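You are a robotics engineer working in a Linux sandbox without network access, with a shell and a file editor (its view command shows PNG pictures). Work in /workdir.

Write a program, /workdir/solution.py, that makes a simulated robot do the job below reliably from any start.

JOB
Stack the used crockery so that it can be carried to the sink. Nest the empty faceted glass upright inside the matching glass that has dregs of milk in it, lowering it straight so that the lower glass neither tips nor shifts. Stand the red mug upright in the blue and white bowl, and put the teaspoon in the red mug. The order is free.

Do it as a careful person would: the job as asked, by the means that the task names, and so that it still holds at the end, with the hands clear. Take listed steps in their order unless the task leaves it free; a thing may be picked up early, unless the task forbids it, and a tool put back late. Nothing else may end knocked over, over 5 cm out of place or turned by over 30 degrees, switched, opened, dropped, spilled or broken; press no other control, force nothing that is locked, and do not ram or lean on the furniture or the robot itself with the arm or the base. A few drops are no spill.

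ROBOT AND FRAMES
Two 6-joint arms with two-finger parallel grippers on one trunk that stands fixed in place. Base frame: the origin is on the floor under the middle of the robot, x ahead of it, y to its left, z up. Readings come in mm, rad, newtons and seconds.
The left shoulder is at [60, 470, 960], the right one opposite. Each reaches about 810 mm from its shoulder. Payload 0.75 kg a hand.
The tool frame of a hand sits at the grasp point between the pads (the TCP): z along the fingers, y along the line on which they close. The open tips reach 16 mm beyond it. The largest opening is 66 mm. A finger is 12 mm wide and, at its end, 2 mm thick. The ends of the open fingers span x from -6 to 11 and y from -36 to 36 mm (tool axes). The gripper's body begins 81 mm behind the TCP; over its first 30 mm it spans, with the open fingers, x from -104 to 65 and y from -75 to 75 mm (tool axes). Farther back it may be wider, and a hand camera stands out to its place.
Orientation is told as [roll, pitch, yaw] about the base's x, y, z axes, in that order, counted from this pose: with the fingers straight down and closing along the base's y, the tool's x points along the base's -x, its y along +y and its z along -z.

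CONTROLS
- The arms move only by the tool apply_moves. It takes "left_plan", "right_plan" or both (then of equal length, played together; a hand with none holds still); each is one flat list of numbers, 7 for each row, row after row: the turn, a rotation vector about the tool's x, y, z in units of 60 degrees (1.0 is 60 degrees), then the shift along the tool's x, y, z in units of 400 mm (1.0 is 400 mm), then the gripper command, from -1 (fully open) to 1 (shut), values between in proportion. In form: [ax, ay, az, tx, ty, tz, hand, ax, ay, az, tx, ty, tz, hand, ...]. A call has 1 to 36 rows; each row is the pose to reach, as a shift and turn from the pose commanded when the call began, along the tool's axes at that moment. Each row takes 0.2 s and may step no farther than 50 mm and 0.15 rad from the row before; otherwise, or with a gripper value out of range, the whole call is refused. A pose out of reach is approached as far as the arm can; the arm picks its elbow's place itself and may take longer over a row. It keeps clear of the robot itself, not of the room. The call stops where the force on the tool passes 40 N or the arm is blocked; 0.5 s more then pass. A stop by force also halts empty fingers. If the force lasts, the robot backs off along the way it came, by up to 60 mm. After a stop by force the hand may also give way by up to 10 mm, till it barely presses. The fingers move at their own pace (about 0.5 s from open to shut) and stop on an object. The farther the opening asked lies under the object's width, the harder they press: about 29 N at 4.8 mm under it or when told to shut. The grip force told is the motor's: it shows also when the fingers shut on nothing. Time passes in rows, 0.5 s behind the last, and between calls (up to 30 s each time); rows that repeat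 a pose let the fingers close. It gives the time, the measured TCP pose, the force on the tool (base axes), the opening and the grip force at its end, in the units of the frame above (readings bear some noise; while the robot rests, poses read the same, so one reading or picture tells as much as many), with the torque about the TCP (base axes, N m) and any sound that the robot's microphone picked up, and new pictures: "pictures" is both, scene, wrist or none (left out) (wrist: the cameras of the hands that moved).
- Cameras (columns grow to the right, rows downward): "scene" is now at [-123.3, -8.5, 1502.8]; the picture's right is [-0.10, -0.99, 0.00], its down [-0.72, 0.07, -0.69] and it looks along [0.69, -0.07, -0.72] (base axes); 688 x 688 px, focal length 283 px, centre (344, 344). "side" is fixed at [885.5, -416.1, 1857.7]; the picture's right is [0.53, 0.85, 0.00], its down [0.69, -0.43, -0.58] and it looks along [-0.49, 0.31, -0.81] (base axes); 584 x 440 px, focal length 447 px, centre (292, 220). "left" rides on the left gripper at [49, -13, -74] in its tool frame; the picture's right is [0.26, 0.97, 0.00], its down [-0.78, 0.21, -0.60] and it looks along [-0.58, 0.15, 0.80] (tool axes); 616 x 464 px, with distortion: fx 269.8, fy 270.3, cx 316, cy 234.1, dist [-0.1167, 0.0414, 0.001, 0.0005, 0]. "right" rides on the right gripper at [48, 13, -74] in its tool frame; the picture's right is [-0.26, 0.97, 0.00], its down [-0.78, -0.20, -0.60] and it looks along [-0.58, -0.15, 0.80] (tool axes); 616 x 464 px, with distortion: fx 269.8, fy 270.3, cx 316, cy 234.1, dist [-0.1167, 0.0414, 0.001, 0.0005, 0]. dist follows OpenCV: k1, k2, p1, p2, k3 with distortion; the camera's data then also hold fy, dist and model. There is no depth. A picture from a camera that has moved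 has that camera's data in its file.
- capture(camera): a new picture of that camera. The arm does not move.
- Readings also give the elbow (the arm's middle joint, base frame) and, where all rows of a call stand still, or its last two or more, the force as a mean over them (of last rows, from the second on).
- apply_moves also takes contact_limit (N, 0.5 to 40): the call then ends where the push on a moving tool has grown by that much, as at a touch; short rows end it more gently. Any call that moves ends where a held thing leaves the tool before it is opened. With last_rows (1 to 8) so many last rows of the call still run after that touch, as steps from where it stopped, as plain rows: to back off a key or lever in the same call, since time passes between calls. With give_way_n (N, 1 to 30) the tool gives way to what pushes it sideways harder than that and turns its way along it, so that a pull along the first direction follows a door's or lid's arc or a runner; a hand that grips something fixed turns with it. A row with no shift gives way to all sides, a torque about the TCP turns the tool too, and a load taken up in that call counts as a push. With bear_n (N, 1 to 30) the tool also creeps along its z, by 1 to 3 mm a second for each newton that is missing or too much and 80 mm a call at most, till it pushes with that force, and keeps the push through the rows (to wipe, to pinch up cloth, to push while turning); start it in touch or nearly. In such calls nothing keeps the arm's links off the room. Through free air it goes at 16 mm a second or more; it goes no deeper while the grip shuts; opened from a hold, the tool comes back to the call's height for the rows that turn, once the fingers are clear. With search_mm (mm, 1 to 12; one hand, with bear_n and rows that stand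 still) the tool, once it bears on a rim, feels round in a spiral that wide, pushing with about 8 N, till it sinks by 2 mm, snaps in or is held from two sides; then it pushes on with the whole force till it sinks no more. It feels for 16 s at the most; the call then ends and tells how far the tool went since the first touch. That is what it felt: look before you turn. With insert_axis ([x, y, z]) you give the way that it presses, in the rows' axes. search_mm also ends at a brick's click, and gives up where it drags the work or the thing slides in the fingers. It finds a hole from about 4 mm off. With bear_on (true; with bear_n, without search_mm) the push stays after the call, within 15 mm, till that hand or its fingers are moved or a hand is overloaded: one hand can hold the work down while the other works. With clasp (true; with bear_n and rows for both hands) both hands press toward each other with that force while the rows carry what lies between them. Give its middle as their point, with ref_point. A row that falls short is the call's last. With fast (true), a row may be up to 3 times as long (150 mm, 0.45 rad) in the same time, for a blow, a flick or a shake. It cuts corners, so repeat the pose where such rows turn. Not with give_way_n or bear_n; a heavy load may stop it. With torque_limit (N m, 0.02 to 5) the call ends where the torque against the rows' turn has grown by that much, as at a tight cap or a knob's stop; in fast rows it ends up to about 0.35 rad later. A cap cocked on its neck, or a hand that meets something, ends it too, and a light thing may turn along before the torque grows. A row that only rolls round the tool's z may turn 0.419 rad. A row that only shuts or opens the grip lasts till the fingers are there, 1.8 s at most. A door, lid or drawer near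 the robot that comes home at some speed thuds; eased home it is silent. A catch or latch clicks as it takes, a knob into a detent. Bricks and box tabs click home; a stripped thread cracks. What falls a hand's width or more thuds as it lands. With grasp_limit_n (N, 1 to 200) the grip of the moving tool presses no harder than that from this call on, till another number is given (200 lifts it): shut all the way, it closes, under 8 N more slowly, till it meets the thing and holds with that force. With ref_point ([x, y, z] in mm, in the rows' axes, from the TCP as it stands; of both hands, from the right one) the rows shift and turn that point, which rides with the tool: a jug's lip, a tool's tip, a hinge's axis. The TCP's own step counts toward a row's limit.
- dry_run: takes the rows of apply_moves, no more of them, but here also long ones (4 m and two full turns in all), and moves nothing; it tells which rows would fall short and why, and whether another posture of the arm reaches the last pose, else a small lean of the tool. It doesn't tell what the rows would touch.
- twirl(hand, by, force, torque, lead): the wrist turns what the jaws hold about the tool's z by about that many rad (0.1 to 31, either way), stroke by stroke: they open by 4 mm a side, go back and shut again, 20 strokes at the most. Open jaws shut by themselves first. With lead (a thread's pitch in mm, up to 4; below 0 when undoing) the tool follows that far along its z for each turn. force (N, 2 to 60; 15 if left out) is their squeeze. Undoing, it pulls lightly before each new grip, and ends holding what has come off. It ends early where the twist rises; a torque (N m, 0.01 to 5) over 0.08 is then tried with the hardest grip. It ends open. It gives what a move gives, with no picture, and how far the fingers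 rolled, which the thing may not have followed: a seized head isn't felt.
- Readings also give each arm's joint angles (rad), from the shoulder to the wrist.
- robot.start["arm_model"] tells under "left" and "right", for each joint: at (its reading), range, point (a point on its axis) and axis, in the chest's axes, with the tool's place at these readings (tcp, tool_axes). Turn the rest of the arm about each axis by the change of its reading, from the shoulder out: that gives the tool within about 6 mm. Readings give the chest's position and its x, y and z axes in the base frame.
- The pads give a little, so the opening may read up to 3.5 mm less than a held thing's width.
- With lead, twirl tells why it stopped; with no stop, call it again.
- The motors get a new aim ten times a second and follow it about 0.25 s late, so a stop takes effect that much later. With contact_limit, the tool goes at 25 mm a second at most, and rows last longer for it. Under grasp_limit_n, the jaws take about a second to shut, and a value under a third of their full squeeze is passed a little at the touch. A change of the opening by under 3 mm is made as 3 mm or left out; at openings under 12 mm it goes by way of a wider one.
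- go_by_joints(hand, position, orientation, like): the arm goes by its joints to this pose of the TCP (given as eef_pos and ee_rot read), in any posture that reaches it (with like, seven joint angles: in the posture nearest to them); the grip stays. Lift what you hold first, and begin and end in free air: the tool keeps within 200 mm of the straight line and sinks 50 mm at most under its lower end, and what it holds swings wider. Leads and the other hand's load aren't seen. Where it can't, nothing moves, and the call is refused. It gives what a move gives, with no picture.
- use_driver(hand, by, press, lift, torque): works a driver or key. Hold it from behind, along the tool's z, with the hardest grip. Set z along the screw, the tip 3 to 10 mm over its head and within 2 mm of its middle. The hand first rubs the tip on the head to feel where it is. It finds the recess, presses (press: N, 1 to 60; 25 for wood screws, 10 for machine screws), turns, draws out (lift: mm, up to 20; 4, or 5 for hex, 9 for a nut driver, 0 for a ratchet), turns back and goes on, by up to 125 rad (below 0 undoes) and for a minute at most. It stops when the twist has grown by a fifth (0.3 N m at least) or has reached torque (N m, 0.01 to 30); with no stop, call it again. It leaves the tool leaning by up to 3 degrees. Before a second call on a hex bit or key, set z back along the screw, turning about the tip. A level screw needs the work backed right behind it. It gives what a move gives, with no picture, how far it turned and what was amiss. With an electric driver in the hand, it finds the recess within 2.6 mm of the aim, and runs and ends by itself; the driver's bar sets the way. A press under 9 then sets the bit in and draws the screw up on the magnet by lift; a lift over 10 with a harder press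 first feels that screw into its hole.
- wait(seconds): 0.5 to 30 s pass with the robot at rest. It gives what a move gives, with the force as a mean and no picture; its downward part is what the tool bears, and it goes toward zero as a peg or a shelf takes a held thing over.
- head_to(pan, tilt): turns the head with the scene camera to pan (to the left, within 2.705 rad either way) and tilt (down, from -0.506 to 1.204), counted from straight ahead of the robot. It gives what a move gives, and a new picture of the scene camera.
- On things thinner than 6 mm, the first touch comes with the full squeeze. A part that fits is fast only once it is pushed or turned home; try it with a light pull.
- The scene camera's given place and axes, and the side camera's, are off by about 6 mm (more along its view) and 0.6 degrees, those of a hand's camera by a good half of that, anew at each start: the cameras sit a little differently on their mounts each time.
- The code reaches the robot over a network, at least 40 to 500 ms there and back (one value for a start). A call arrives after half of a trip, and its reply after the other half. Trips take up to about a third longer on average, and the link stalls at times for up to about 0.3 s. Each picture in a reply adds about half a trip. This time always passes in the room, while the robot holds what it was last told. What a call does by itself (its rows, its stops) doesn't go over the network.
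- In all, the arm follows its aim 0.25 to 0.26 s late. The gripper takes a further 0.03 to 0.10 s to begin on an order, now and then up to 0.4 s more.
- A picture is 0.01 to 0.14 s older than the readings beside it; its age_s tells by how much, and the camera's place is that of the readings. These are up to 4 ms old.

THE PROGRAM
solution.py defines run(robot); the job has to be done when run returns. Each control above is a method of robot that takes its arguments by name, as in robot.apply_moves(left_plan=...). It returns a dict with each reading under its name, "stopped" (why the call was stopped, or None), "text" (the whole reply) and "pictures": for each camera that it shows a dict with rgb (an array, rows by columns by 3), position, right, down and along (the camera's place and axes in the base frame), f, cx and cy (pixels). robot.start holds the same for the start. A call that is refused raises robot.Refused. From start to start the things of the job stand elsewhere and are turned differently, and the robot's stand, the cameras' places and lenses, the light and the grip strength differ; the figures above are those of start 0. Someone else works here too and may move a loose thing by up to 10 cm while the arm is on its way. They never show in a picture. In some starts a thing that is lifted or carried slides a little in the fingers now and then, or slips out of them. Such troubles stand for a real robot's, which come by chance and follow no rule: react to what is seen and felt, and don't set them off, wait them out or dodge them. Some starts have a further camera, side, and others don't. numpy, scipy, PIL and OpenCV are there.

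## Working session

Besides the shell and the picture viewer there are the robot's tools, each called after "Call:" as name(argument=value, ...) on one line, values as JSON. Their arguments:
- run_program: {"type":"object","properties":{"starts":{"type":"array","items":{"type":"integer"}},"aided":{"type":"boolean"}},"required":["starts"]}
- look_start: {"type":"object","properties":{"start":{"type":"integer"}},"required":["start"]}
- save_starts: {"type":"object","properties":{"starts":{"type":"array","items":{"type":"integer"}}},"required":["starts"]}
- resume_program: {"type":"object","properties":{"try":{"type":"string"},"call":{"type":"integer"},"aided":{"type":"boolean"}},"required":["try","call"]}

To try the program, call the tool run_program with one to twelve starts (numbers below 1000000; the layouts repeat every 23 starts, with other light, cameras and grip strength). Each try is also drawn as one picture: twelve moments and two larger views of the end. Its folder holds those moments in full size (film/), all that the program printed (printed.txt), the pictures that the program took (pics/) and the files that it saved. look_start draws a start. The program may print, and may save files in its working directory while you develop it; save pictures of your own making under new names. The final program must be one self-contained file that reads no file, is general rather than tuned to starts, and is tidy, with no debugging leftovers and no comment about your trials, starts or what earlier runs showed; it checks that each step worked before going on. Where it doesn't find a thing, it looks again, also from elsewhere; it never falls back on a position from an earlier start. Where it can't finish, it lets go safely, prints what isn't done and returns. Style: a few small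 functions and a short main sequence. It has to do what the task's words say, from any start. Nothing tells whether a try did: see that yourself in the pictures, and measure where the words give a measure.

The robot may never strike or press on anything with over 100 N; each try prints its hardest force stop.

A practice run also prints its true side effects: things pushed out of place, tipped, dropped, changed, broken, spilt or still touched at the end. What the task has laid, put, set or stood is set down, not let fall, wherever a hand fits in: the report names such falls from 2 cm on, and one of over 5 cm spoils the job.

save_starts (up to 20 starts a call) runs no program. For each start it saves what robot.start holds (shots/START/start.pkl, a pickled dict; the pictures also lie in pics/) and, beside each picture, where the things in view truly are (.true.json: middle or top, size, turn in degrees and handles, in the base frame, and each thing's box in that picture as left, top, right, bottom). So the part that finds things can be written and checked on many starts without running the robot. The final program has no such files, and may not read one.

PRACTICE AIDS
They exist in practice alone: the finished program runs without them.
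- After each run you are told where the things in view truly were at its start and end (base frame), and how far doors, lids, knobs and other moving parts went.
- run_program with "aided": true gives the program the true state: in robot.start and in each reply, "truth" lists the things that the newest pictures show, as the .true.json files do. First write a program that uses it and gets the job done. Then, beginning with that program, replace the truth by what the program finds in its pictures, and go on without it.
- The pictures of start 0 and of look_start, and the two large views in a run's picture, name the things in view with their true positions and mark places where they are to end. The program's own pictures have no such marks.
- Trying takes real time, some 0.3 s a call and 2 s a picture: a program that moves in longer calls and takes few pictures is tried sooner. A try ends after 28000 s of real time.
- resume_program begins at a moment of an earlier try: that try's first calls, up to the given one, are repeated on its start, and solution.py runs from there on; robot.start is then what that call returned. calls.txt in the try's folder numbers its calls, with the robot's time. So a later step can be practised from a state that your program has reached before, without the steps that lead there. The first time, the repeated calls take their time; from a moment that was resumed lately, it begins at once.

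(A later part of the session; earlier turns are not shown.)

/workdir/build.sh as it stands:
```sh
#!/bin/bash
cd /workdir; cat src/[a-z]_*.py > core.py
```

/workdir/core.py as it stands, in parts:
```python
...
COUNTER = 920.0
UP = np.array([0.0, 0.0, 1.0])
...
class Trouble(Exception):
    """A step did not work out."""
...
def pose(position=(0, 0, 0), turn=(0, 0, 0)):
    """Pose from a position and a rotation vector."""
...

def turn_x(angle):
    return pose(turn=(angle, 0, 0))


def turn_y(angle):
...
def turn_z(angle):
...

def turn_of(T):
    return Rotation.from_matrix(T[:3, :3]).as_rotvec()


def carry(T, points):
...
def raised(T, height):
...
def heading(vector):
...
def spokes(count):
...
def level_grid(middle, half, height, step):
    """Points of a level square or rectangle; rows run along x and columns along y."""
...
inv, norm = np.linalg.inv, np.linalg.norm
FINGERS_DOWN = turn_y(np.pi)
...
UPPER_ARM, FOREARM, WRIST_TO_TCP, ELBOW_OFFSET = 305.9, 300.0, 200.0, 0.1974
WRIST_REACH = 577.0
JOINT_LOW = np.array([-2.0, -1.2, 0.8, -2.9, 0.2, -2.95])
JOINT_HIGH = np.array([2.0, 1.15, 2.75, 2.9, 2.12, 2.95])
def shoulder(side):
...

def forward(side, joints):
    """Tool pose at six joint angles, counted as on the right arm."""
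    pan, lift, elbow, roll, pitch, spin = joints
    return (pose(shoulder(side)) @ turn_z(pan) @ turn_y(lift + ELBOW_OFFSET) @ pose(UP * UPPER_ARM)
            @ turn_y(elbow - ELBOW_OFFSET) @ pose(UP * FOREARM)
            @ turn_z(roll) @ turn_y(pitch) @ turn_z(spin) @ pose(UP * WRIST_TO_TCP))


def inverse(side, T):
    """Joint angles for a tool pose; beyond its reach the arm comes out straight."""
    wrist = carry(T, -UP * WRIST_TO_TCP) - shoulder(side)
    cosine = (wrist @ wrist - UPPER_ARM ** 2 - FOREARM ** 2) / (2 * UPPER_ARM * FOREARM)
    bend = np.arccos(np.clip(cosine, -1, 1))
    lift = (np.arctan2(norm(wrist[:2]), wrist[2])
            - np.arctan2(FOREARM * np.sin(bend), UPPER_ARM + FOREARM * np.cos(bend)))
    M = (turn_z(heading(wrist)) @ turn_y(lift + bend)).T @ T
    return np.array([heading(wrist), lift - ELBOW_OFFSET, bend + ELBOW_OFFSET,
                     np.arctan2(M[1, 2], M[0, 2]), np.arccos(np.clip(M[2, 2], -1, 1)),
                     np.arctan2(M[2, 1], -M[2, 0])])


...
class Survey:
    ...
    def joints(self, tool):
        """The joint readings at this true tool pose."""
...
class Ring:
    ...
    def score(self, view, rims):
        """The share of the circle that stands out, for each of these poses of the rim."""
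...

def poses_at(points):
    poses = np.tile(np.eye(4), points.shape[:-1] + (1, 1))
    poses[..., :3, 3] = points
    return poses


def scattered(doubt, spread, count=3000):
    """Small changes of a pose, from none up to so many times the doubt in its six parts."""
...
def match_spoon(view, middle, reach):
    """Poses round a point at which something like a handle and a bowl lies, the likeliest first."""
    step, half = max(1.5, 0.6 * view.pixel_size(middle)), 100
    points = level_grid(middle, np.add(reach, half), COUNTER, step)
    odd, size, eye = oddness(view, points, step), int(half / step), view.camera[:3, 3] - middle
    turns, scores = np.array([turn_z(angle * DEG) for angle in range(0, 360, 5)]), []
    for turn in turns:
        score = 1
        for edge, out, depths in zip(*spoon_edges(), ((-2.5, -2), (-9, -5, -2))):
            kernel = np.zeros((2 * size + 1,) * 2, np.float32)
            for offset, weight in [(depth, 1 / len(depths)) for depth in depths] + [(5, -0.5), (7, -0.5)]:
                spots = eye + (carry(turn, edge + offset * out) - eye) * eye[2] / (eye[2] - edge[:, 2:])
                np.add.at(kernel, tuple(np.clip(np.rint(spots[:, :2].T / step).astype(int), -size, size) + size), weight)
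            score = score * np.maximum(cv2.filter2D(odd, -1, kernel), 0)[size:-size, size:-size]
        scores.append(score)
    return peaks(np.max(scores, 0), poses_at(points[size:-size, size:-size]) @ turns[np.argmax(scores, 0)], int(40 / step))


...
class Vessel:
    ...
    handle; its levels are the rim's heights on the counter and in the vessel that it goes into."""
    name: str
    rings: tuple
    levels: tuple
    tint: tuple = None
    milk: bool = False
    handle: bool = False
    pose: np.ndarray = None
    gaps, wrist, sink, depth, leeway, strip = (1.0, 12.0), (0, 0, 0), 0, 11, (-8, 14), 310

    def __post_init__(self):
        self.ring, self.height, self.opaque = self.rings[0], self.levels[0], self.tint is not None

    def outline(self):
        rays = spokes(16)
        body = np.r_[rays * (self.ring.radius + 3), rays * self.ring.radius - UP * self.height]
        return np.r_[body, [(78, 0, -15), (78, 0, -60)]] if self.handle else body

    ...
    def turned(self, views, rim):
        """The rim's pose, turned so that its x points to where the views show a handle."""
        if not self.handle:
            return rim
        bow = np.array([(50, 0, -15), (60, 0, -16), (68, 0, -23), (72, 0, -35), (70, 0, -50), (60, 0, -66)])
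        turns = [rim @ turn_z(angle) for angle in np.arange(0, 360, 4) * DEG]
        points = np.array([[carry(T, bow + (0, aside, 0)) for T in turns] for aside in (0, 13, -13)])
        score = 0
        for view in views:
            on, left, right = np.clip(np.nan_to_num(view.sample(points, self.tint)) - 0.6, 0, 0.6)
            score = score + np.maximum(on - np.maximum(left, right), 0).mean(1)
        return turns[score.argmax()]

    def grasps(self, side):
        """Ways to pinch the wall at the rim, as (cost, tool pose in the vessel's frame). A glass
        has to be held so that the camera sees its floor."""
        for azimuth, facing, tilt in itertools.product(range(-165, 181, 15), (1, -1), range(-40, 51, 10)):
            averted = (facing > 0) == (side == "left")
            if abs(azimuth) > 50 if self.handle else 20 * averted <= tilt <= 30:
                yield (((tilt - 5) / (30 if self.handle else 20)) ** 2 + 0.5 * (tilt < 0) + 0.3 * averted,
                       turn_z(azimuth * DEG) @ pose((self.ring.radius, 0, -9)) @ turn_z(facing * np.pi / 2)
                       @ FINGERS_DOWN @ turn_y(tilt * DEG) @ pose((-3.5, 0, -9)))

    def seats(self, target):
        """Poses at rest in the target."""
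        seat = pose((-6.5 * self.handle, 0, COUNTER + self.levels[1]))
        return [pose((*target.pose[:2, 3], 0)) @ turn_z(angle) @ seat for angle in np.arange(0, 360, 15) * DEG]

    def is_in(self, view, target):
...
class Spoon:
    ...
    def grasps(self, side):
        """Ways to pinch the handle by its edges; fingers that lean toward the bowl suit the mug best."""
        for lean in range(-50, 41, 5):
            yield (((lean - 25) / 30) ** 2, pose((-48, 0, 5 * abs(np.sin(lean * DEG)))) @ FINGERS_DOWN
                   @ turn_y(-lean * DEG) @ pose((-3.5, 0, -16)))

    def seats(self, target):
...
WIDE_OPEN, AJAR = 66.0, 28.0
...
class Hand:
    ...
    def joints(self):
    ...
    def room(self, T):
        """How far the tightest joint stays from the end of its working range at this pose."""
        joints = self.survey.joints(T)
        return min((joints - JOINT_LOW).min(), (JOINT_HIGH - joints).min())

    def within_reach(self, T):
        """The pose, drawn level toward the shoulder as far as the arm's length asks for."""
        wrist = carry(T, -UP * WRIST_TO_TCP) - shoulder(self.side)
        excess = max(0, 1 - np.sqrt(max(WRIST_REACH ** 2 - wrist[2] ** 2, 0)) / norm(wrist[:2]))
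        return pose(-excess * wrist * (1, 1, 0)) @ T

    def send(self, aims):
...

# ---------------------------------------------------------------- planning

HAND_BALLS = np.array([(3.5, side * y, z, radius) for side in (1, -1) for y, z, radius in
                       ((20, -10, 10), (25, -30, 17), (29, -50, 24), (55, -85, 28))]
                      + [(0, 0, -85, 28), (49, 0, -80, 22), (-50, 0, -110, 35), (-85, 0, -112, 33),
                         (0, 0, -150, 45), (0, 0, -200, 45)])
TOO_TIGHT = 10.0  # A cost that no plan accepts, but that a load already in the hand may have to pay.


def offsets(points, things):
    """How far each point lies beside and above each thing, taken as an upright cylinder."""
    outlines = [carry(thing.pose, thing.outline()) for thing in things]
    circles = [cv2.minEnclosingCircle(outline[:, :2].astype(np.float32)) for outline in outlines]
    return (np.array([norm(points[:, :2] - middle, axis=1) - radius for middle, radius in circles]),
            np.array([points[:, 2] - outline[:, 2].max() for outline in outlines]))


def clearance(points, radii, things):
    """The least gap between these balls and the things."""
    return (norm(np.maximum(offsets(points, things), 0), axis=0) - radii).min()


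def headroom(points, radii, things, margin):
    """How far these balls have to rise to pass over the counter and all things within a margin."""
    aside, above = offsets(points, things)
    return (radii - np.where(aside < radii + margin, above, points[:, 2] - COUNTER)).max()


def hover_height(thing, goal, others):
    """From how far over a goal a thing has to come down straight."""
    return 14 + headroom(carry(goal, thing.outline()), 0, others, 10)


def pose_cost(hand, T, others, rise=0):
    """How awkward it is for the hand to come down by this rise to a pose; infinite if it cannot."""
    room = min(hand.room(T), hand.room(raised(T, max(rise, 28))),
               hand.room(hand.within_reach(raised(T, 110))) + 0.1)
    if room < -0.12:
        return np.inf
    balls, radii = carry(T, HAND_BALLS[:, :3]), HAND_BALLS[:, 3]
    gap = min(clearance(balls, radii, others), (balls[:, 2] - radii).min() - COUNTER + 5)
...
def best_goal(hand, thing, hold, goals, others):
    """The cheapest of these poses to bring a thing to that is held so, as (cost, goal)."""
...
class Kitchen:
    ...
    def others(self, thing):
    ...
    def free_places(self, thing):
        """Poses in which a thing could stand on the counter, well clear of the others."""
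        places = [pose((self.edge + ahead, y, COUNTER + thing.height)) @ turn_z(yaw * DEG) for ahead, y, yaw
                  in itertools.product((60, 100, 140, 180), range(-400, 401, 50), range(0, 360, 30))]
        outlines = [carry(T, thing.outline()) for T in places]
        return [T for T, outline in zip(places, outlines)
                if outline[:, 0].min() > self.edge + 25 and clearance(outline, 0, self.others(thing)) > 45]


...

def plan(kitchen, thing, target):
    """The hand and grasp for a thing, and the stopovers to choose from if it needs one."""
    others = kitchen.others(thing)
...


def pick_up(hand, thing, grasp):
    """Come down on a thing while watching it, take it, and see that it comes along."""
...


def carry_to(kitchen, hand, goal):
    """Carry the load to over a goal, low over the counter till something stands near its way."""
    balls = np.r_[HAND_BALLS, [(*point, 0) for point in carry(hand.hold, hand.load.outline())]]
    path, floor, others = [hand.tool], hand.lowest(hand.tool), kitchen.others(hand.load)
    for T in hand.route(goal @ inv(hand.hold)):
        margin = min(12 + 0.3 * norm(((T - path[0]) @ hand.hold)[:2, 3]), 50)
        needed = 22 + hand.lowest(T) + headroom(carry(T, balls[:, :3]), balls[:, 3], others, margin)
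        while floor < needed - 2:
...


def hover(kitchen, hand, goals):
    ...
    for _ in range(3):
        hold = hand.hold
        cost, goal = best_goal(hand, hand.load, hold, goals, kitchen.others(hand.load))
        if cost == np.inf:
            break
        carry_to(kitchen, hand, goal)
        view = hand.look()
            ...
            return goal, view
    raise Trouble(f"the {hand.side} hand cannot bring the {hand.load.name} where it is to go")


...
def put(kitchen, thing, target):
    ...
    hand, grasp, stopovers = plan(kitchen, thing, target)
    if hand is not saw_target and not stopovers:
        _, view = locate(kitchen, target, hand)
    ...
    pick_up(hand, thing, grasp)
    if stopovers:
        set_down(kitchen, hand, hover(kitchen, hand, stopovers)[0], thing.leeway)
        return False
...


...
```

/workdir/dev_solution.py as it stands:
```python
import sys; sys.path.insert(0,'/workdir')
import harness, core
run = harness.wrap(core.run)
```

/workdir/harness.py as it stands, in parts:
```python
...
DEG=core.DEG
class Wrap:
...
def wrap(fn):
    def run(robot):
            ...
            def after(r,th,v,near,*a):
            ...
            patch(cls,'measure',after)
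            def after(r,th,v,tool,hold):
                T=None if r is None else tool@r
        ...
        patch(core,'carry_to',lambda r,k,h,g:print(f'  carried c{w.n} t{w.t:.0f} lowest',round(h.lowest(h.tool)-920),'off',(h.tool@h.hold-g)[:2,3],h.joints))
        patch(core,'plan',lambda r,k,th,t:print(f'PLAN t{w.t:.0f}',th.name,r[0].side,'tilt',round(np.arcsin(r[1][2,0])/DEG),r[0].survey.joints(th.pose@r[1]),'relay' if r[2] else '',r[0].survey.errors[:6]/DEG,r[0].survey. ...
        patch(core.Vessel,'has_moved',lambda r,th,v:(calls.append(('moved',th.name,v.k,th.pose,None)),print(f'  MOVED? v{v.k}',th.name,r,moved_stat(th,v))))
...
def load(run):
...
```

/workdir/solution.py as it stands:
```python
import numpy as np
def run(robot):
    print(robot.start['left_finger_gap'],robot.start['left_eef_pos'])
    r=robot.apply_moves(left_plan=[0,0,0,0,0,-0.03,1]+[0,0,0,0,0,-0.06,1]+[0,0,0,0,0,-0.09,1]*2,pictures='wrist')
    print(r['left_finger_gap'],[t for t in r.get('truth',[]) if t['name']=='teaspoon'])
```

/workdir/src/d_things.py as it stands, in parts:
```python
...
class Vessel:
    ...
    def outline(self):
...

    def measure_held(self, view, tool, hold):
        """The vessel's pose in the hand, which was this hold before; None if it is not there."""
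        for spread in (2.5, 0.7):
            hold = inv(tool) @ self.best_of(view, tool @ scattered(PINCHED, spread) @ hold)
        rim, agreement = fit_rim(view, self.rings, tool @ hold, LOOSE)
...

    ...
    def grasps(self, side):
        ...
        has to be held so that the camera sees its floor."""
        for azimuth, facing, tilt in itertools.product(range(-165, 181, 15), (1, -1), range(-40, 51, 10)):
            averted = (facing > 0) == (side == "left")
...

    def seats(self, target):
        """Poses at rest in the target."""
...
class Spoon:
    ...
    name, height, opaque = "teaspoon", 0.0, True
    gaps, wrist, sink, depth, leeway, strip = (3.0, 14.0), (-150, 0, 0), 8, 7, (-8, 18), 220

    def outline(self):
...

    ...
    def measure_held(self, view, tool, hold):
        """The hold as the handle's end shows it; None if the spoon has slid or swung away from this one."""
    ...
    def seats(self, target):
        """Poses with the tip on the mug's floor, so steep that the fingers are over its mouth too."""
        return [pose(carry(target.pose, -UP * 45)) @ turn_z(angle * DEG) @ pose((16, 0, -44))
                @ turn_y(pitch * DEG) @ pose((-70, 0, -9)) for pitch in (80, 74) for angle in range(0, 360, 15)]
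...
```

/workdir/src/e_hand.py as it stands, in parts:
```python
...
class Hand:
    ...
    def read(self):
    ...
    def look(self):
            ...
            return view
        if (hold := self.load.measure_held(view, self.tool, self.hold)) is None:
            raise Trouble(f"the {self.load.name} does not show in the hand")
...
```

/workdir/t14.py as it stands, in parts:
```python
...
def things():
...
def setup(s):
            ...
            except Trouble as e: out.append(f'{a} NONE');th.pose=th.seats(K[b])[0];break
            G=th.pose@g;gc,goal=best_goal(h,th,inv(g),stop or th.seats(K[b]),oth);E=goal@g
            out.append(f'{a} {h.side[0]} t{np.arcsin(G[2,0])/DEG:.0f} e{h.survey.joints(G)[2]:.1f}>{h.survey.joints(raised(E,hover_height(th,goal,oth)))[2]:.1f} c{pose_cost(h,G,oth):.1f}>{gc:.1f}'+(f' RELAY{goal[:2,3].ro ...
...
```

View /workdir/runs/014_start15/pics/252_left.png

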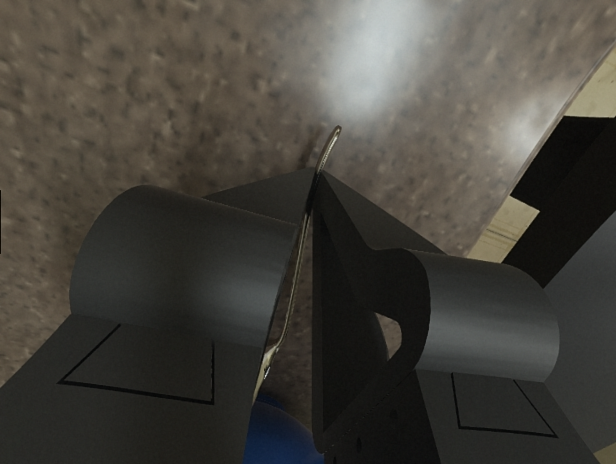

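```bash
cd /workdir && cp dev_solution.py solution.py && nproc && free -g | head -2 && python3 - <<'E'
import re
p='src/d_things.py';s=open(p).read()
s=s.replace('''    def measure_held(self, view, tool, hold):
        """The vessel's pose in the hand, which was this hold before; None if it is not there."""
        for spread''','''    def measure_held(self, view, tool, hold, gap):
        """The vessel's pose in the hand, which was this hold before; None if it is not there."""
        for spread''')
s=s.replace('''    def measure_held(self, view, tool, hold):
        """The hold as the handle's end shows it; None if the spoon has slid or swung away from this one."""
        out = spokes(24)[None, 6:19]
''','''    def measure_held(self, view, tool, hold, gap):
        """The hold as the handle's end shows it; None if the spoon has slid or swung away from this one."""
        if gap < 4:  # Pinched by its faces, the handle shows only its edge; the seats leave room for that.
            return hold
        out = spokes(24)[None, 6:19]
''')
s=s.replace("(3.0, 14.0), (-150, 0, 0), 8, 7, (-8, 18), 220","(0.8, 14.0), (-150, 0, 0), 8, -3, (-8, 18), 220")
s=s.replace("pose((16, 0, -44))","pose((11, 0, -44))")
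open(p,'w').write(s)
p='src/e_hand.py';s=open(p).read()
s=s.replace("measure_held(view, self.tool, self.hold))","measure_held(view, self.tool, self.hold, self.gap))")
open(p,'w').write(s)
s=open('harness.py').read()
s=s.replace("def after(r,th,v,tool,hold):","def after(r,th,v,tool,hold,gap):")
open('harness.py','w').write(s)
E
./build.sh
cat > t49.py <<'E'
# planner coverage under displacement
import os;os.environ['OMP_NUM_THREADS']='1';os.environ['OPENBLAS_NUM_THREADS']='1'
from t14 import *
from multiprocessing import Pool
cv2.setNumThreads(1)
def job(a):
    s,name,seed=a
    rng=np.random.default_rng(seed*100+s);k,K=setup(s)
    pair={'glass':0,'milk':0,'mug':1,'bowl':1,'spoon':2}[name];out=[]
    for i,(a,b) in enumerate((('glass','milk'),('mug','bowl'),('spoon','mug'))):
        th=K[a]
        if i==pair:
            t=K[name];p0=t.pose
            for _ in range(100):
                r=rng.uniform(40,100);an=rng.uniform(0,6.28)
                t.pose=pose((r*np.cos(an),r*np.sin(an),0))@p0@turn_z(rng.normal()*.3)
                O=carry(t.pose,t.outline())
                if O[:,0].min()>k.edge+10 and O[:,0].max()<k.edge+300 and clearance(O*(1,1,0),0,k.others(t))>15: break
            info=(t.pose[:2,3].round().tolist(),round(heading(t.pose[:,0])/DEG))
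        for n in range(4):
            try: h,g,stop=plan(k,th,K[b])
            except Trouble as e: return (s,name,seed,'NONE',a,n,info if i>=pair else None)
            gc,goal=best_goal(h,th,inv(g),stop or th.seats(K[b]),k.others(th));th.pose=goal
            if not stop: break
        else: return (s,name,seed,'LOOP',a,n,info if i>=pair else None)
        out.append(n)
    return (s,name,seed,'ok',out)
if __name__=='__main__':
    t0=time.time()
    jobs=[(s,n,seed) for n in sys.argv[2:] for s in range(23) for seed in range(int(sys.argv[1]))]
    with Pool(os.cpu_count()) as p: R=p.map(job,jobs,1)
    for n in sys.argv[2:]:
        r=[x for x in R if x[1]==n];print(n,'fail',sum(x[3]!='ok' for x in r),'of',len(r),'relays',np.mean([x[4] for x in r if x[3]=='ok'],0)*100)
        for x in r:
            if x[3]!='ok': print('   ',x)
    print(time.time()-t0)
E
time python3 t14.py 0 1 15
```

```text
2
               total        used        free      shared  buff/cache   available
Mem:               3           0           3           0           0           3
0 387 glass r t20 e1.0>1.2 c0.7>0.0 | mug l t50 e1.0>1.3 c0.7>0.0 | spoon l t25 e1.1>1.4 c1.2>0.2 RELAY[487. 400.] | spoon l t-5 e1.8>1.2 c1.2>0.0 0.9
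1 237 glass r t10 e1.1>1.2 c0.7>0.0 | mug l t-0 e1.5>1.8 c0.0>0.0 | spoon l t-10 e2.0>2.0 c0.0>0.0 0.5
15 387 glass r t30 e1.5>1.1 c0.0>0.3 | mug l t50 e1.0>1.5 c0.8>0.0 | spoon r t-40 e0.9>0.9 c1.5>1.2 RELAY[487. 100.] | spoon l t-30 e1.0>1.2 c0.7>0.0 1.2
real	0m3.589s
user	0m3.424s
sys	0m0.158s
```

```bash
cd /workdir && python3 tab.py 2>/dev/null | head -30; timeout 570 python3 t49.py 6 spoon mug glass milk bowl
```

```text
spoon fail 12 of 138 relays [ 0.   0.  34.1]
    (0, 'spoon', 4, 'NONE', 'spoon', 0, ([459.0, 35.0], 108))
    (3, 'spoon', 2, 'NONE', 'spoon', 0, ([407.0, 306.0], 152))
    (7, 'spoon', 3, 'NONE', 'spoon', 0, ([451.0, 2.0], -132))
    (15, 'spoon', 0, 'LOOP', 'spoon', 3, ([471.0, 10.0], 73))
    (15, 'spoon', 1, 'NONE', 'spoon', 0, ([527.0, 85.0], 83))
    (15, 'spoon', 2, 'NONE', 'spoon', 0, ([529.0, 112.0], 95))
    (15, 'spoon', 3, 'LOOP', 'spoon', 3, ([502.0, 26.0], 81))
    (15, 'spoon', 4, 'LOOP', 'spoon', 3, ([428.0, -1.0], 78))
    (15, 'spoon', 5, 'NONE', 'spoon', 0, ([504.0, 130.0], 77))
    (16, 'spoon', 0, 'NONE', 'spoon', 0, ([415.0, -3.0], 130))
    (17, 'spoon', 4, 'NONE', 'spoon', 0, ([461.0, -38.0], 120))
    (21, 'spoon', 4, 'LOOP', 'spoon', 3, ([482.0, 108.0], 45))
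mug fail 10 of 138 relays [ 0.   4.7 20.3]
    (0, 'mug', 0, 'LOOP', 'mug', 3, ([555.0, -50.0], 87))
    (0, 'mug', 1, 'LOOP', 'mug', 3, ([581.0, -19.0], 99))
    (0, 'mug', 3, 'LOOP', 'mug', 3, ([540.0, -67.0], 69))
    (0, 'mug', 4, 'LOOP', 'mug', 3, ([580.0, -6.0], 91))
    (0, 'mug', 5, 'LOOP', 'mug', 3, ([584.0, -71.0], 76))
    (7, 'mug', 1, 'NONE', 'mug', 0, ([626.0, -12.0], 64))
    (15, 'mug', 0, 'LOOP', 'mug', 3, ([593.0, -87.0], 78))
    (15, 'mug', 3, 'LOOP', 'mug', 3, ([624.0, -72.0], 86))
    (15, 'mug', 4, 'LOOP', 'mug', 3, ([550.0, -98.0], 83))
    (15, 'mug', 5, 'NONE', 'mug', 0, ([626.0, 33.0], 82))
glass fail 1 of 138 relays [ 0.   0.  25.5]
    (17, 'glass', 5, 'NONE', 'glass', 0, ([563.0, -73.0], -8))
milk fail 0 of 138 relays [ 0.   0.  26.1]
bowl fail 3 of 138 relays [ 0.   0.  25.9]
    (7, 'bowl', 2, 'LOOP', 'mug', 3, ([503.0, 182.0], 13))
    (22, 'bowl', 0, 'LOOP', 'mug', 3, ([418.0, 182.0], -22))
    (22, 'bowl', 1, 'LOOP', 'mug', 3, ([439.0, 203.0], 0))
298.6597490310669
```

```bash
cd /workdir && python3 -c "import scipy;print(scipy.__version__)" && python3 - <<'E'
def sub(p,a,b):
    s=open(p).read();assert s.count(a)==1,(p,a,s.count(a));open(p,'w').write(s.replace(a,b))
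A,C,D,E,F,G=['src/'+n+'.py' for n in('a_geom','c_find','d_things','e_hand','f_plan','g_job')]
sub(A,'''    """Joint angles for a tool pose; beyond its reach the arm comes out straight."""
    wrist = carry(T, -UP * WRIST_TO_TCP) - shoulder(side)
    cosine = (wrist @ wrist - UPPER_ARM ** 2 - FOREARM ** 2) / (2 * UPPER_ARM * FOREARM)
    bend = np.arccos(np.clip(cosine, -1, 1))
    lift = (np.arctan2(norm(wrist[:2]), wrist[2])
            - np.arctan2(FOREARM * np.sin(bend), UPPER_ARM + FOREARM * np.cos(bend)))
    M = (turn_z(heading(wrist)) @ turn_y(lift + bend)).T @ T
    return np.array([heading(wrist), lift - ELBOW_OFFSET, bend + ELBOW_OFFSET,
                     np.arctan2(M[1, 2], M[0, 2]), np.arccos(np.clip(M[2, 2], -1, 1)),
                     np.arctan2(M[2, 1], -M[2, 0])])
''','''    """Joint angles for a tool pose, or for each in a list; beyond its reach the arm comes out straight."""
    x, y, z = wrist(side, T).T
    cosine = (x * x + y * y + z * z - UPPER_ARM ** 2 - FOREARM ** 2) / (2 * UPPER_ARM * FOREARM)
    pan, bend = np.arctan2(y, x), np.arccos(np.clip(cosine, -1, 1))
    lift = np.arctan2(np.hypot(x, y), z) - np.arctan2(FOREARM * np.sin(bend), UPPER_ARM + FOREARM * cosine)
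    M = (Rotation.from_euler("ZY", np.transpose([pan, lift + bend])).inv().as_matrix() @ T[..., :3, :3]).T
    return np.transpose([pan, lift - ELBOW_OFFSET, bend + ELBOW_OFFSET, np.arctan2(M[2, 1], M[2, 0]),
                         np.arccos(np.clip(M[2, 2], -1, 1)), np.arctan2(M[1, 2], -M[0, 2])])
''')
sub(A,'''def forward(side, joints):''','''def wrist(side, T):
    """Where the wrist is at this tool pose, seen from the shoulder."""
    return T[..., :3, 3] - WRIST_TO_TCP * T[..., :3, 2] - shoulder(side)


def forward(side, joints):''')
sub(C,'''def poses_at(points):
    poses = np.tile(np.eye(4), points.shape[:-1] + (1, 1))
    poses[..., :3, 3] = points
    return poses


''','')
sub(A,'''def turn_x(angle):''','''def poses_at(points):
    poses = np.tile(np.eye(4), points.shape[:-1] + (1, 1))
    poses[..., :3, 3] = points
    return poses


def turn_x(angle):''')
sub(E,'''        return min((joints - JOINT_LOW).min(), (JOINT_HIGH - joints).min())
''','''        return np.minimum(joints - JOINT_LOW, JOINT_HIGH - joints).min(-1)
''')
sub(E,'''        wrist = carry(T, -UP * WRIST_TO_TCP) - shoulder(self.side)
        excess = max(0, 1 - np.sqrt(max(WRIST_REACH ** 2 - wrist[2] ** 2, 0)) / norm(wrist[:2]))
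        return pose(-excess * wrist * (1, 1, 0)) @ T
''','''        x, y, z = wrist(self.side, T).T
        excess = np.maximum(1 - np.sqrt(np.maximum(WRIST_REACH ** 2 - z * z, 0)) / np.hypot(x, y), 0)
        return poses_at(np.transpose(-excess * np.array([x, y, 0 * z]))) @ T
''')
sub(D,'''    gaps, wrist, sink, depth, leeway, strip = (1.0, 12.0), (0, 0, 0), 0, 11, (-8, 14), 310
''','''    gaps, sink, depth, leeway, strip = (1.0, 12.0), 0, 11, (-8, 14), 310
''')
sub(D,'''self.rings[0], self.levels[0], self.tint is not None
''','''self.rings[0], self.levels[0], self.tint is not None
        self.posts = np.array([(0, 0, 0, self.ring.radius + 3)] + [(55, 0, -8, 25)] * self.handle)
''')
sub(D,'''    gaps, wrist, sink, depth, leeway, strip = (0.8, 14.0), (-150, 0, 0), 8, -3, (-8, 18), 220
''','''    gaps, sink, depth, leeway, strip = (0.8, 14.0), 8, -3, (-8, 18), 220
    posts = np.array([(-55, 0, 14, 20), (-20, 0, 14, 20), (15, 0, 14, 20), (50, 0, 14, 24)])
''')
sub(D,'''        if gap < 4:  # Pinched by its faces, the handle shows only its edge; the seats leave room for that.
''','''        if gap < 6.5:  # Held on edge or by the neck, the handle does not show its end.
''')
sub(D,'''        """Ways to pinch the handle by its edges; fingers that lean toward the bowl suit the mug best."""
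        for lean in range(-50, 41, 5):
            yield (((lean - 25) / 30) ** 2, pose((-48, 0, 5 * abs(np.sin(lean * DEG)))) @ FINGERS_DOWN
                   @ turn_y(-lean * DEG) @ pose((-3.5, 0, -16)))
''','''        """Ways to pinch the handle by its edges: near its end, best with fingers that lean toward
        the bowl, or at the raised neck, where they may lean to any side."""
        ways = [(-48, 0, 0), *itertools.product([0], (0, 180), range(-30, 31, 15))]
        for (along, facing, aside), lean in itertools.product(ways, range(-50, 41, 5)):
            height = 5 * abs(np.sin(lean * DEG)) + AJAR / 2 * abs(np.sin(aside * DEG))
            yield (((lean - 25) / 30) ** 2 if along else 4 + (lean / 40) ** 2 + (aside / 20) ** 2,
                   pose((along, 0, height)) @ turn_z(facing * DEG) @ FINGERS_DOWN @ turn_y(-lean * DEG)
                   @ turn_x(aside * DEG) @ pose((-3.5, 0, -16)))
''')
sub(D,"20 * averted <= tilt <= 30","20 * averted <= tilt <= 40")
sub(D,'''        return [pose((*target.pose[:2, 3], 0)) @ turn_z(angle) @ seat for angle in np.arange(0, 360, 15) * DEG]
''','''        return pose((*target.pose[:2, 3], 0)) @ turns(15) @ seat
''')
sub(D,'''        return [pose(carry(target.pose, -UP * 45)) @ turn_z(angle * DEG) @ pose((11, 0, -44))
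                @ turn_y(pitch * DEG) @ pose((-70, 0, -9)) for pitch in (80, 74) for angle in range(0, 360, 15)]
''','''        return np.concatenate([pose(carry(target.pose, -UP * 45)) @ turns(15) @ pose((11, 0, -44))
                               @ turn_y(pitch * DEG) @ pose((-70, 0, -9)) for pitch in (80, 74)])
''')
sub(D,'''        turns = [rim @ turn_z(angle) for angle in np.arange(0, 360, 4) * DEG]
        points = np.array([[carry(T, bow + (0, aside, 0)) for T in turns] for aside in (0, 13, -13)])
''','''        rims = rim @ turns(4)
        points = np.array([[carry(T, bow + (0, aside, 0)) for T in rims] for aside in (0, 13, -13)])
''')
sub(D,"return turns[score.argmax()]","return rims[score.argmax()]")
sub(C,'''    turns, scores = np.array([turn_z(angle * DEG) for angle in range(0, 360, 5)]), []
    for turn in turns:
''','''    scores = []
    for turn in turns(5):
''')
sub(C,"@ turns[np.argmax(scores, 0)]","@ turns(5)[np.argmax(scores, 0)]")
sub(A,'''def turn_of(T):''','''def turns(degrees):
    """Turns about z all the way round, so many degrees apart."""
    return np.array([turn_z(angle * DEG) for angle in range(0, 360, degrees)])


def turn_of(T):''')
open(F,'w').write('''

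# ---------------------------------------------------------------- planning

HAND_BALLS = np.array([(3.5, side * y, z, radius) for side in (1, -1) for y, z, radius in
                       ((20, -10, 10), (25, -30, 17), (29, -50, 24), (55, -85, 28))]
                      + [(0, 0, -85, 28), (49, 0, -80, 22), (-50, 0, -110, 35), (-85, 0, -112, 33),
                         (0, 0, -150, 45), (0, 0, -200, 45)])
TOO_TIGHT = 10.0  # The cost of a pose that is taken only where there is no other way.


def offsets(points, things):
    """How far each point lies beside and above each of the upright posts that enclose the things."""
    apart = points[..., None, :] - np.concatenate([carry(thing.pose, thing.posts[:, :3]) for thing in things])
    radii = np.concatenate([thing.posts[:, 3] for thing in things])
    return np.hypot(apart[..., 0], apart[..., 1]) - radii, apart[..., 2]


def clearance(points, things):
    """How far each point is from the nearest of the things."""
    return np.hypot(*np.maximum(offsets(points, things), 0)).min(-1)


def headroom(balls, T, things, margin):
    """How far balls that ride on a pose have to rise to pass over the counter and all things within a margin."""
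    points, radii = carry(T, balls[:, :3]), balls[:, 3:]
    aside, above = offsets(points, things)
    return (radii - np.where(aside < radii + margin, above, points[:, 2:] - COUNTER)).max()


def as_balls(points):
    return np.c_[points, np.zeros(len(points))]


def hover_height(thing, goal, others):
    """From how far over a goal a thing has to come down straight."""
    return 14 + headroom(as_balls(thing.outline()), goal, others, 10)


def pose_costs(hand, poses, others, rise=0):
    """How awkward it is for the hand to come down by this rise to each pose; infinite if it cannot."""
    room = np.min([hand.room(poses), hand.room(raised(poses, max(rise, 28))),
                   hand.room(hand.within_reach(raised(poses, 110))) + 0.1], 0)
    balls = HAND_BALLS[:, :3] @ poses[:, :3, :3].swapaxes(1, 2) + poses[:, None, :3, 3]
    gap = (np.minimum(clearance(balls, others), balls[..., 2] - COUNTER + 5) - HAND_BALLS[:, 3]).min(1)
    cost = np.interp(room, (-0.12, 0.1, 0.3), (5, 0.8, 0)) + np.maximum(20 - gap, 0) / 10
    return np.where((room < -0.12) | (gap < 0), np.inf, cost + TOO_TIGHT * ((room < 0.03) | (gap < 4)))


def best_goal(hand, goals, others):
    """The pose among these to which the hand brings its load most easily."""
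    tools = goals @ inv(hand.hold)
    costs = pose_costs(hand, tools, others, hover_height(hand.load, goals[0], others))
    if costs.min() == np.inf:
        raise Trouble(f"the {hand.side} hand cannot bring the {hand.load.name} where it is to go")
    return goals[np.argmin(costs + 0.2 * abs(hand.survey.joints(tools) - hand.joints).max(1))]


def plan(kitchen, thing, target):
    """The hand and grasp for a thing, and if it has to be taken anew on its way, the stopovers for that."""
    others, seats = kitchen.others(thing), thing.seats(target)
    ways = [(hand, grasp, cost) for hand in kitchen.hands for cost, grasp in thing.grasps(hand.side)]

    def costs(poses, rise=0):
        return np.array([cost / 2 + pose_costs(hand, poses @ grasp, others, rise) for hand, grasp, cost in ways])

    take, leave = costs(thing.pose[None]), costs(seats, hover_height(thing, seats[0], others)).min(1, keepdims=True)
    if (direct := take + leave).min() >= TOO_TIGHT and len(places := kitchen.free_places(thing)):
        stop = costs(places)
        relayed = take + stop + (stop + leave).min(0) + norm((places - thing.pose)[:, :3, 3], axis=1) / 200
        if relayed.min() < direct.min():
            best = relayed.min(1).argmin()
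            return *ways[best][:2], places[relayed[best] < relayed.min() + 0.5]
    if direct.min() == np.inf:
        raise Trouble(f"no hand can take the {thing.name} where it stands")
    return *ways[direct.argmin()][:2], None
''')
s=open(G).read()
a=s.index('def plan(kitchen');b=s.index('def pick_up')
s=s[:a]+s[b:]
open(G,'w').write(s)
sub(G,'''        places = [pose((self.edge + ahead, y, COUNTER + thing.height)) @ turn_z(yaw * DEG) for ahead, y, yaw
                  in itertools.product((60, 100, 140, 180), range(-400, 401, 50), range(0, 360, 30))]
        outlines = [carry(T, thing.outline()) for T in places]
        return [T for T, outline in zip(places, outlines)
                if outline[:, 0].min() > self.edge + 25 and clearance(outline, 0, self.others(thing)) > 45]
''','''        points = level_grid((self.edge + 130, 0), (80, 400), COUNTER + thing.height, 40)
        places = (poses_at(points.reshape(-1, 1, 3)) @ turns(30)).reshape(-1, 4, 4)
        outlines = np.array([carry(T, thing.outline()) for T in places])
        on_strip = (abs(outlines[..., 0] - self.edge - 130) < 105).all(1)
        return places[on_strip & (clearance(outlines, self.others(thing)).min(1) > 30)]
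''')
sub(G,'''    balls = np.r_[HAND_BALLS, [(*point, 0) for point in carry(hand.hold, hand.load.outline())]]
''','''    balls = np.r_[HAND_BALLS, as_balls(carry(hand.hold, hand.load.outline()))]
''')
sub(G,"headroom(carry(T, balls[:, :3]), balls[:, 3], others, margin)","headroom(balls, T, others, margin)")
sub(G,'''        hold = hand.hold
        cost, goal = best_goal(hand, hand.load, hold, goals, kitchen.others(hand.load))
        if cost == np.inf:
            break
''','''        hold, goal = hand.hold, best_goal(hand, goals, kitchen.others(hand.load))
''')
sub(G,'''    raise Trouble(f"the {hand.side} hand cannot bring the {hand.load.name} where it is to go")
''','''    raise Trouble(f"the {hand.load.name} keeps sliding in the fingers")
''')
sub(G,"if hand is not saw_target and not stopovers:","if hand is not saw_target and stopovers is None:")
sub(G,"    if stopovers:\n","    if stopovers is not None:\n")
sub('harness.py',"'relay' if r[2] else ''","'relay' if r[2] is not None else ''")
s=open('t14.py').read()
a=s.index("            G=th.pose@g")
s=s[:a]+'''            G=th.pose@g;h.load,h.hold=th,inv(g);goal=best_goal(h,th.seats(K[b]) if stop is None else stop,oth);E=goal@g;h.load=None
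            out.append(f'{a} {h.side[0]} t{np.arcsin(G[2,0])/DEG:.0f}{"/%.0f neck"%(np.arcsin(G[2,1])/DEG) if a=="spoon" and carry(g,(3.5,0,16))[0]>-20 else ""} e{h.survey.joints(G)[2]:.1f}>{h.survey.joints(raised(E,hover_height(th,goal,oth)))[2]:.1f} c{pose_costs(h,G[None],oth)[0]:.1f}>{pose_costs(h,E[None],oth)[0]:.1f}'+(f' RELAY{goal[:2,3].round()}' if stop is not None else ''));th.pose=goal
            if stop is None: break
    print(s,int(k.edge),' | '.join(out),round(time.time()-t0,1))
'''
open('t14.py','w').write(s)
sub('t49.py',"clearance(O*(1,1,0),0,k.others(t))>15","clearance(O*(1,1,0),k.others(t)).min()>15")
sub('t49.py',"gc,goal=best_goal(h,th,inv(g),stop or th.seats(K[b]),k.others(th));th.pose=goal\n            if not stop: break",
"h.load,h.hold=th,inv(g);goal=best_goal(h,th.seats(K[b]) if stop is None else stop,k.others(th));h.load=None\n            if max(pose_costs(h,np.array([th.pose@g,goal@g]),k.others(th)))>=10: tight=True\n            th.pose=goal\n            if stop is None: break")
sub('t49.py',"[name];out=[]","[name];out=[];tight=False")
sub('t49.py',"return (s,name,seed,'ok',out)","return (s,name,seed,'tight' if tight else 'ok',out,info)")
E
./build.sh && python3 - <<'E'
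import core,numpy as np,time
q=np.array([.3,.2,1.2,.4,1.1,-2.]);T=core.forward('left',q);print(core.inverse('left',T),core.inverse('left',np.array([T,T,T,T])))
t=time.time()
for i in range(1000): core.inverse('left',T)
print(time.time()-t)
E
time python3 t14.py
```

```text
1.16.1
[ 0.3  0.2  1.2  0.4  1.1 -2. ] [[ 0.3  0.2  1.2  0.4  1.1 -2. ]
 [ 0.3  0.2  1.2  0.4  1.1 -2. ]
 [ 0.3  0.2  1.2  0.4  1.1 -2. ]
 [ 0.3  0.2  1.2  0.4  1.1 -2. ]]
0.030536651611328125
0 387 glass r t20 e1.1>1.2 c0.7>0.0 | mug l t50 e1.0>1.3 c0.7>0.0 | spoon r t-40 e1.3>1.0 c0.2>0.9 RELAY[517.   0.] | spoon l t-40 e1.0>1.1 c0.9>0.0 2.7
1 237 glass r t10 e1.1>1.2 c0.7>0.0 | mug l t-0 e1.5>1.8 c0.0>0.0 | spoon l t-10 e2.0>2.0 c0.0>0.0 1.4
2 378 glass r t20 e1.5>1.5 c0.0>0.0 | mug l t20 e1.4>1.5 c0.0>0.0 | spoon l t-30 e1.4>1.3 c0.0>0.0 1.4
3 321 glass r t20 e1.1>1.2 c0.7>0.0 | mug l t30 e1.4>1.7 c0.1>0.0 | spoon l t-15 e1.3>1.4 c0.0>0.0 1.2
4 282 glass r t-0 e1.5>1.3 c0.0>0.0 | mug l t30 e1.4>1.6 c0.1>0.0 | spoon l t-25 e2.0>1.5 c0.0>0.0 1.3
5 390 glass r t10 e1.3>1.3 c0.5>0.0 | mug l t40 e1.4>1.4 c0.1>0.0 | spoon l t-25 e1.5>1.2 c0.0>0.0 1.3
6 321 glass r t-0 e1.5>1.3 c0.0>0.0 | mug l t30 e1.4>1.5 c0.0>0.0 | spoon l t-0 e1.4>1.5 c1.0>0.4 1.4
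7 387 glass r t10 e1.1>1.4 c0.7>0.0 | mug l t50 e1.0>1.4 c0.7>0.0 | spoon r t25 e1.3>1.2 c0.1>0.7 RELAY[437. -80.] | spoon l t-35 e1.0>1.1 c0.8>0.0 2.5
8 288 glass r t-0 e1.5>1.3 c0.0>0.0 | mug l t30 e1.1>1.5 c0.7>0.0 | spoon l t-25 e2.0>1.4 c0.0>0.0 1.4
9 327 glass r t20 e1.6>1.2 c0.0>0.0 | mug l t30 e1.1>1.5 c0.7>0.0 | spoon l t-5 e1.5>1.6 c0.1>0.0 1.4
10 279 glass r t10 e1.1>1.4 c0.7>0.0 | mug l t30 e1.1>1.7 c0.7>0.0 | spoon l t-5 e1.3>1.9 c0.1>0.0 1.3
11 336 glass r t10 e1.4>1.5 c0.0>0.0 | mug l t30 e1.5>1.6 c0.0>0.0 | spoon l t-35 e1.3>1.4 c0.1>0.0 1.1
12 327 glass r t20 e1.5>0.9 c0.0>0.7 | mug l t40 e1.4>1.5 c0.0>0.0 | spoon l t-20 e1.8>1.4 c0.0>0.0 1.3
13 327 glass r t10 e1.5>1.2 c0.0>0.0 | mug l t30 e1.4>1.4 c0.1>0.0 | spoon l t5 e1.0>1.6 c0.7>0.9 1.3
14 330 glass r t20 e1.2>1.2 c0.7>0.0 | mug l t30 e1.5>1.4 c0.0>0.0 | spoon l t-10 e1.0>1.5 c0.7>0.0 1.3
15 387 glass r t30 e1.5>1.1 c0.0>0.2 | mug l t50 e1.0>1.5 c0.8>0.0 | spoon r t-40 e0.9>1.0 c1.5>0.9 RELAY[517.   0.] | spoon l t-40 e1.0>1.1 c0.9>0.0 2.7
16 336 glass r t20 e1.4>0.9 c0.0>0.7 | mug l t30 e1.5>1.4 c0.0>0.0 | spoon r t-40 e0.9>1.1 c1.6>0.8 RELAY[466.  80.] | spoon l t-35 e1.0>1.2 c0.8>0.0 2.8
17 330 glass r t30 e1.1>1.3 c0.7>0.0 | mug l t40 e1.4>1.6 c0.0>0.0 | spoon r t-30 e1.1>1.0 c0.7>0.7 RELAY[420. 120.] | spoon l t-10 e1.0>1.6 c0.7>0.0 2.4
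18 273 glass r t10 e1.1>1.3 c0.7>0.0 | mug l t30 e1.5>1.4 c0.0>0.0 | spoon l t-25 e2.1>1.6 c0.0>0.0 1.5
19 387 glass r t30 e1.4>1.2 c0.0>0.0 | mug l t40 e1.1>1.3 c0.7>0.0 | spoon l t-0 e1.0>1.3 c0.7>0.4 1.7
20 276 glass r t-0 e1.7>1.3 c0.0>0.0 | mug l t30 e1.4>1.5 c0.0>0.0 | spoon r t-35 e1.5>1.2 c0.1>0.2 RELAY[406.   0.] | spoon l t-35 e1.3>1.3 c0.2>0.0 3.0
21 378 glass r t10 e1.0>1.3 c0.8>0.0 | mug l t30 e1.4>1.5 c0.0>0.0 | spoon l t-15 e1.0>1.5 c0.7>0.0 1.4
22 264 glass r t-0 e1.8>1.4 c0.0>0.0 | mug r t50 e1.4>0.9 c0.0>0.7 | spoon r t-10 e1.7>0.9 c0.0>0.5 1.4
real	0m39.683s
user	0m39.326s
sys	0m0.149s
```

```bash
cd /workdir; timeout 575 python3 t49.py 6 spoon mug bowl
```

```text
spoon fail 0 of 138 relays [ 0.   0.  37.7]
mug fail 2 of 138 relays [ 0.   8.1 25. ]
    (7, 'mug', 1, 'NONE', 'mug', 0, ([626.0, -12.0], 64))
    (15, 'mug', 5, 'tight', [0, 0, 1], ([626.0, 33.0], 82))
bowl fail 1 of 138 relays [ 0.   1.5 28.5]
    (7, 'bowl', 2, 'tight', [0, 0, 1], ([503.0, 182.0], 13))
402.38528537750244
```

```bash
cd /workdir && sed -i 's/(1, -1), range(-40, 51, 10))/(1, -1), range(-40, 61, 10))/' src/d_things.py && ./build.sh && cp dev_solution.py solution.py && python3 t14.py 0 7 15 22
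```

```text
0 387 glass r t20 e1.1>1.2 c0.7>0.0 | mug l t50 e1.0>1.3 c0.7>0.0 | spoon r t-40 e1.3>1.0 c0.2>0.9 RELAY[517.   0.] | spoon l t-40 e1.0>1.1 c0.9>0.0 2.8
7 387 glass r t10 e1.1>1.4 c0.7>0.0 | mug l t50 e1.0>1.4 c0.7>0.0 | spoon r t25 e1.3>1.2 c0.1>0.7 RELAY[437. -80.] | spoon l t-35 e1.0>1.1 c0.8>0.0 2.6
15 387 glass r t30 e1.5>1.1 c0.0>0.2 | mug l t50 e1.0>1.5 c0.8>0.0 | spoon r t-40 e0.9>1.0 c1.5>0.9 RELAY[517.   0.] | spoon l t-40 e1.0>1.1 c0.9>0.0 3.0
22 264 glass r t-0 e1.8>1.4 c0.0>0.0 | mug r t50 e1.4>0.9 c0.0>0.7 | spoon r t-10 e1.7>0.9 c0.0>0.5 1.4
```

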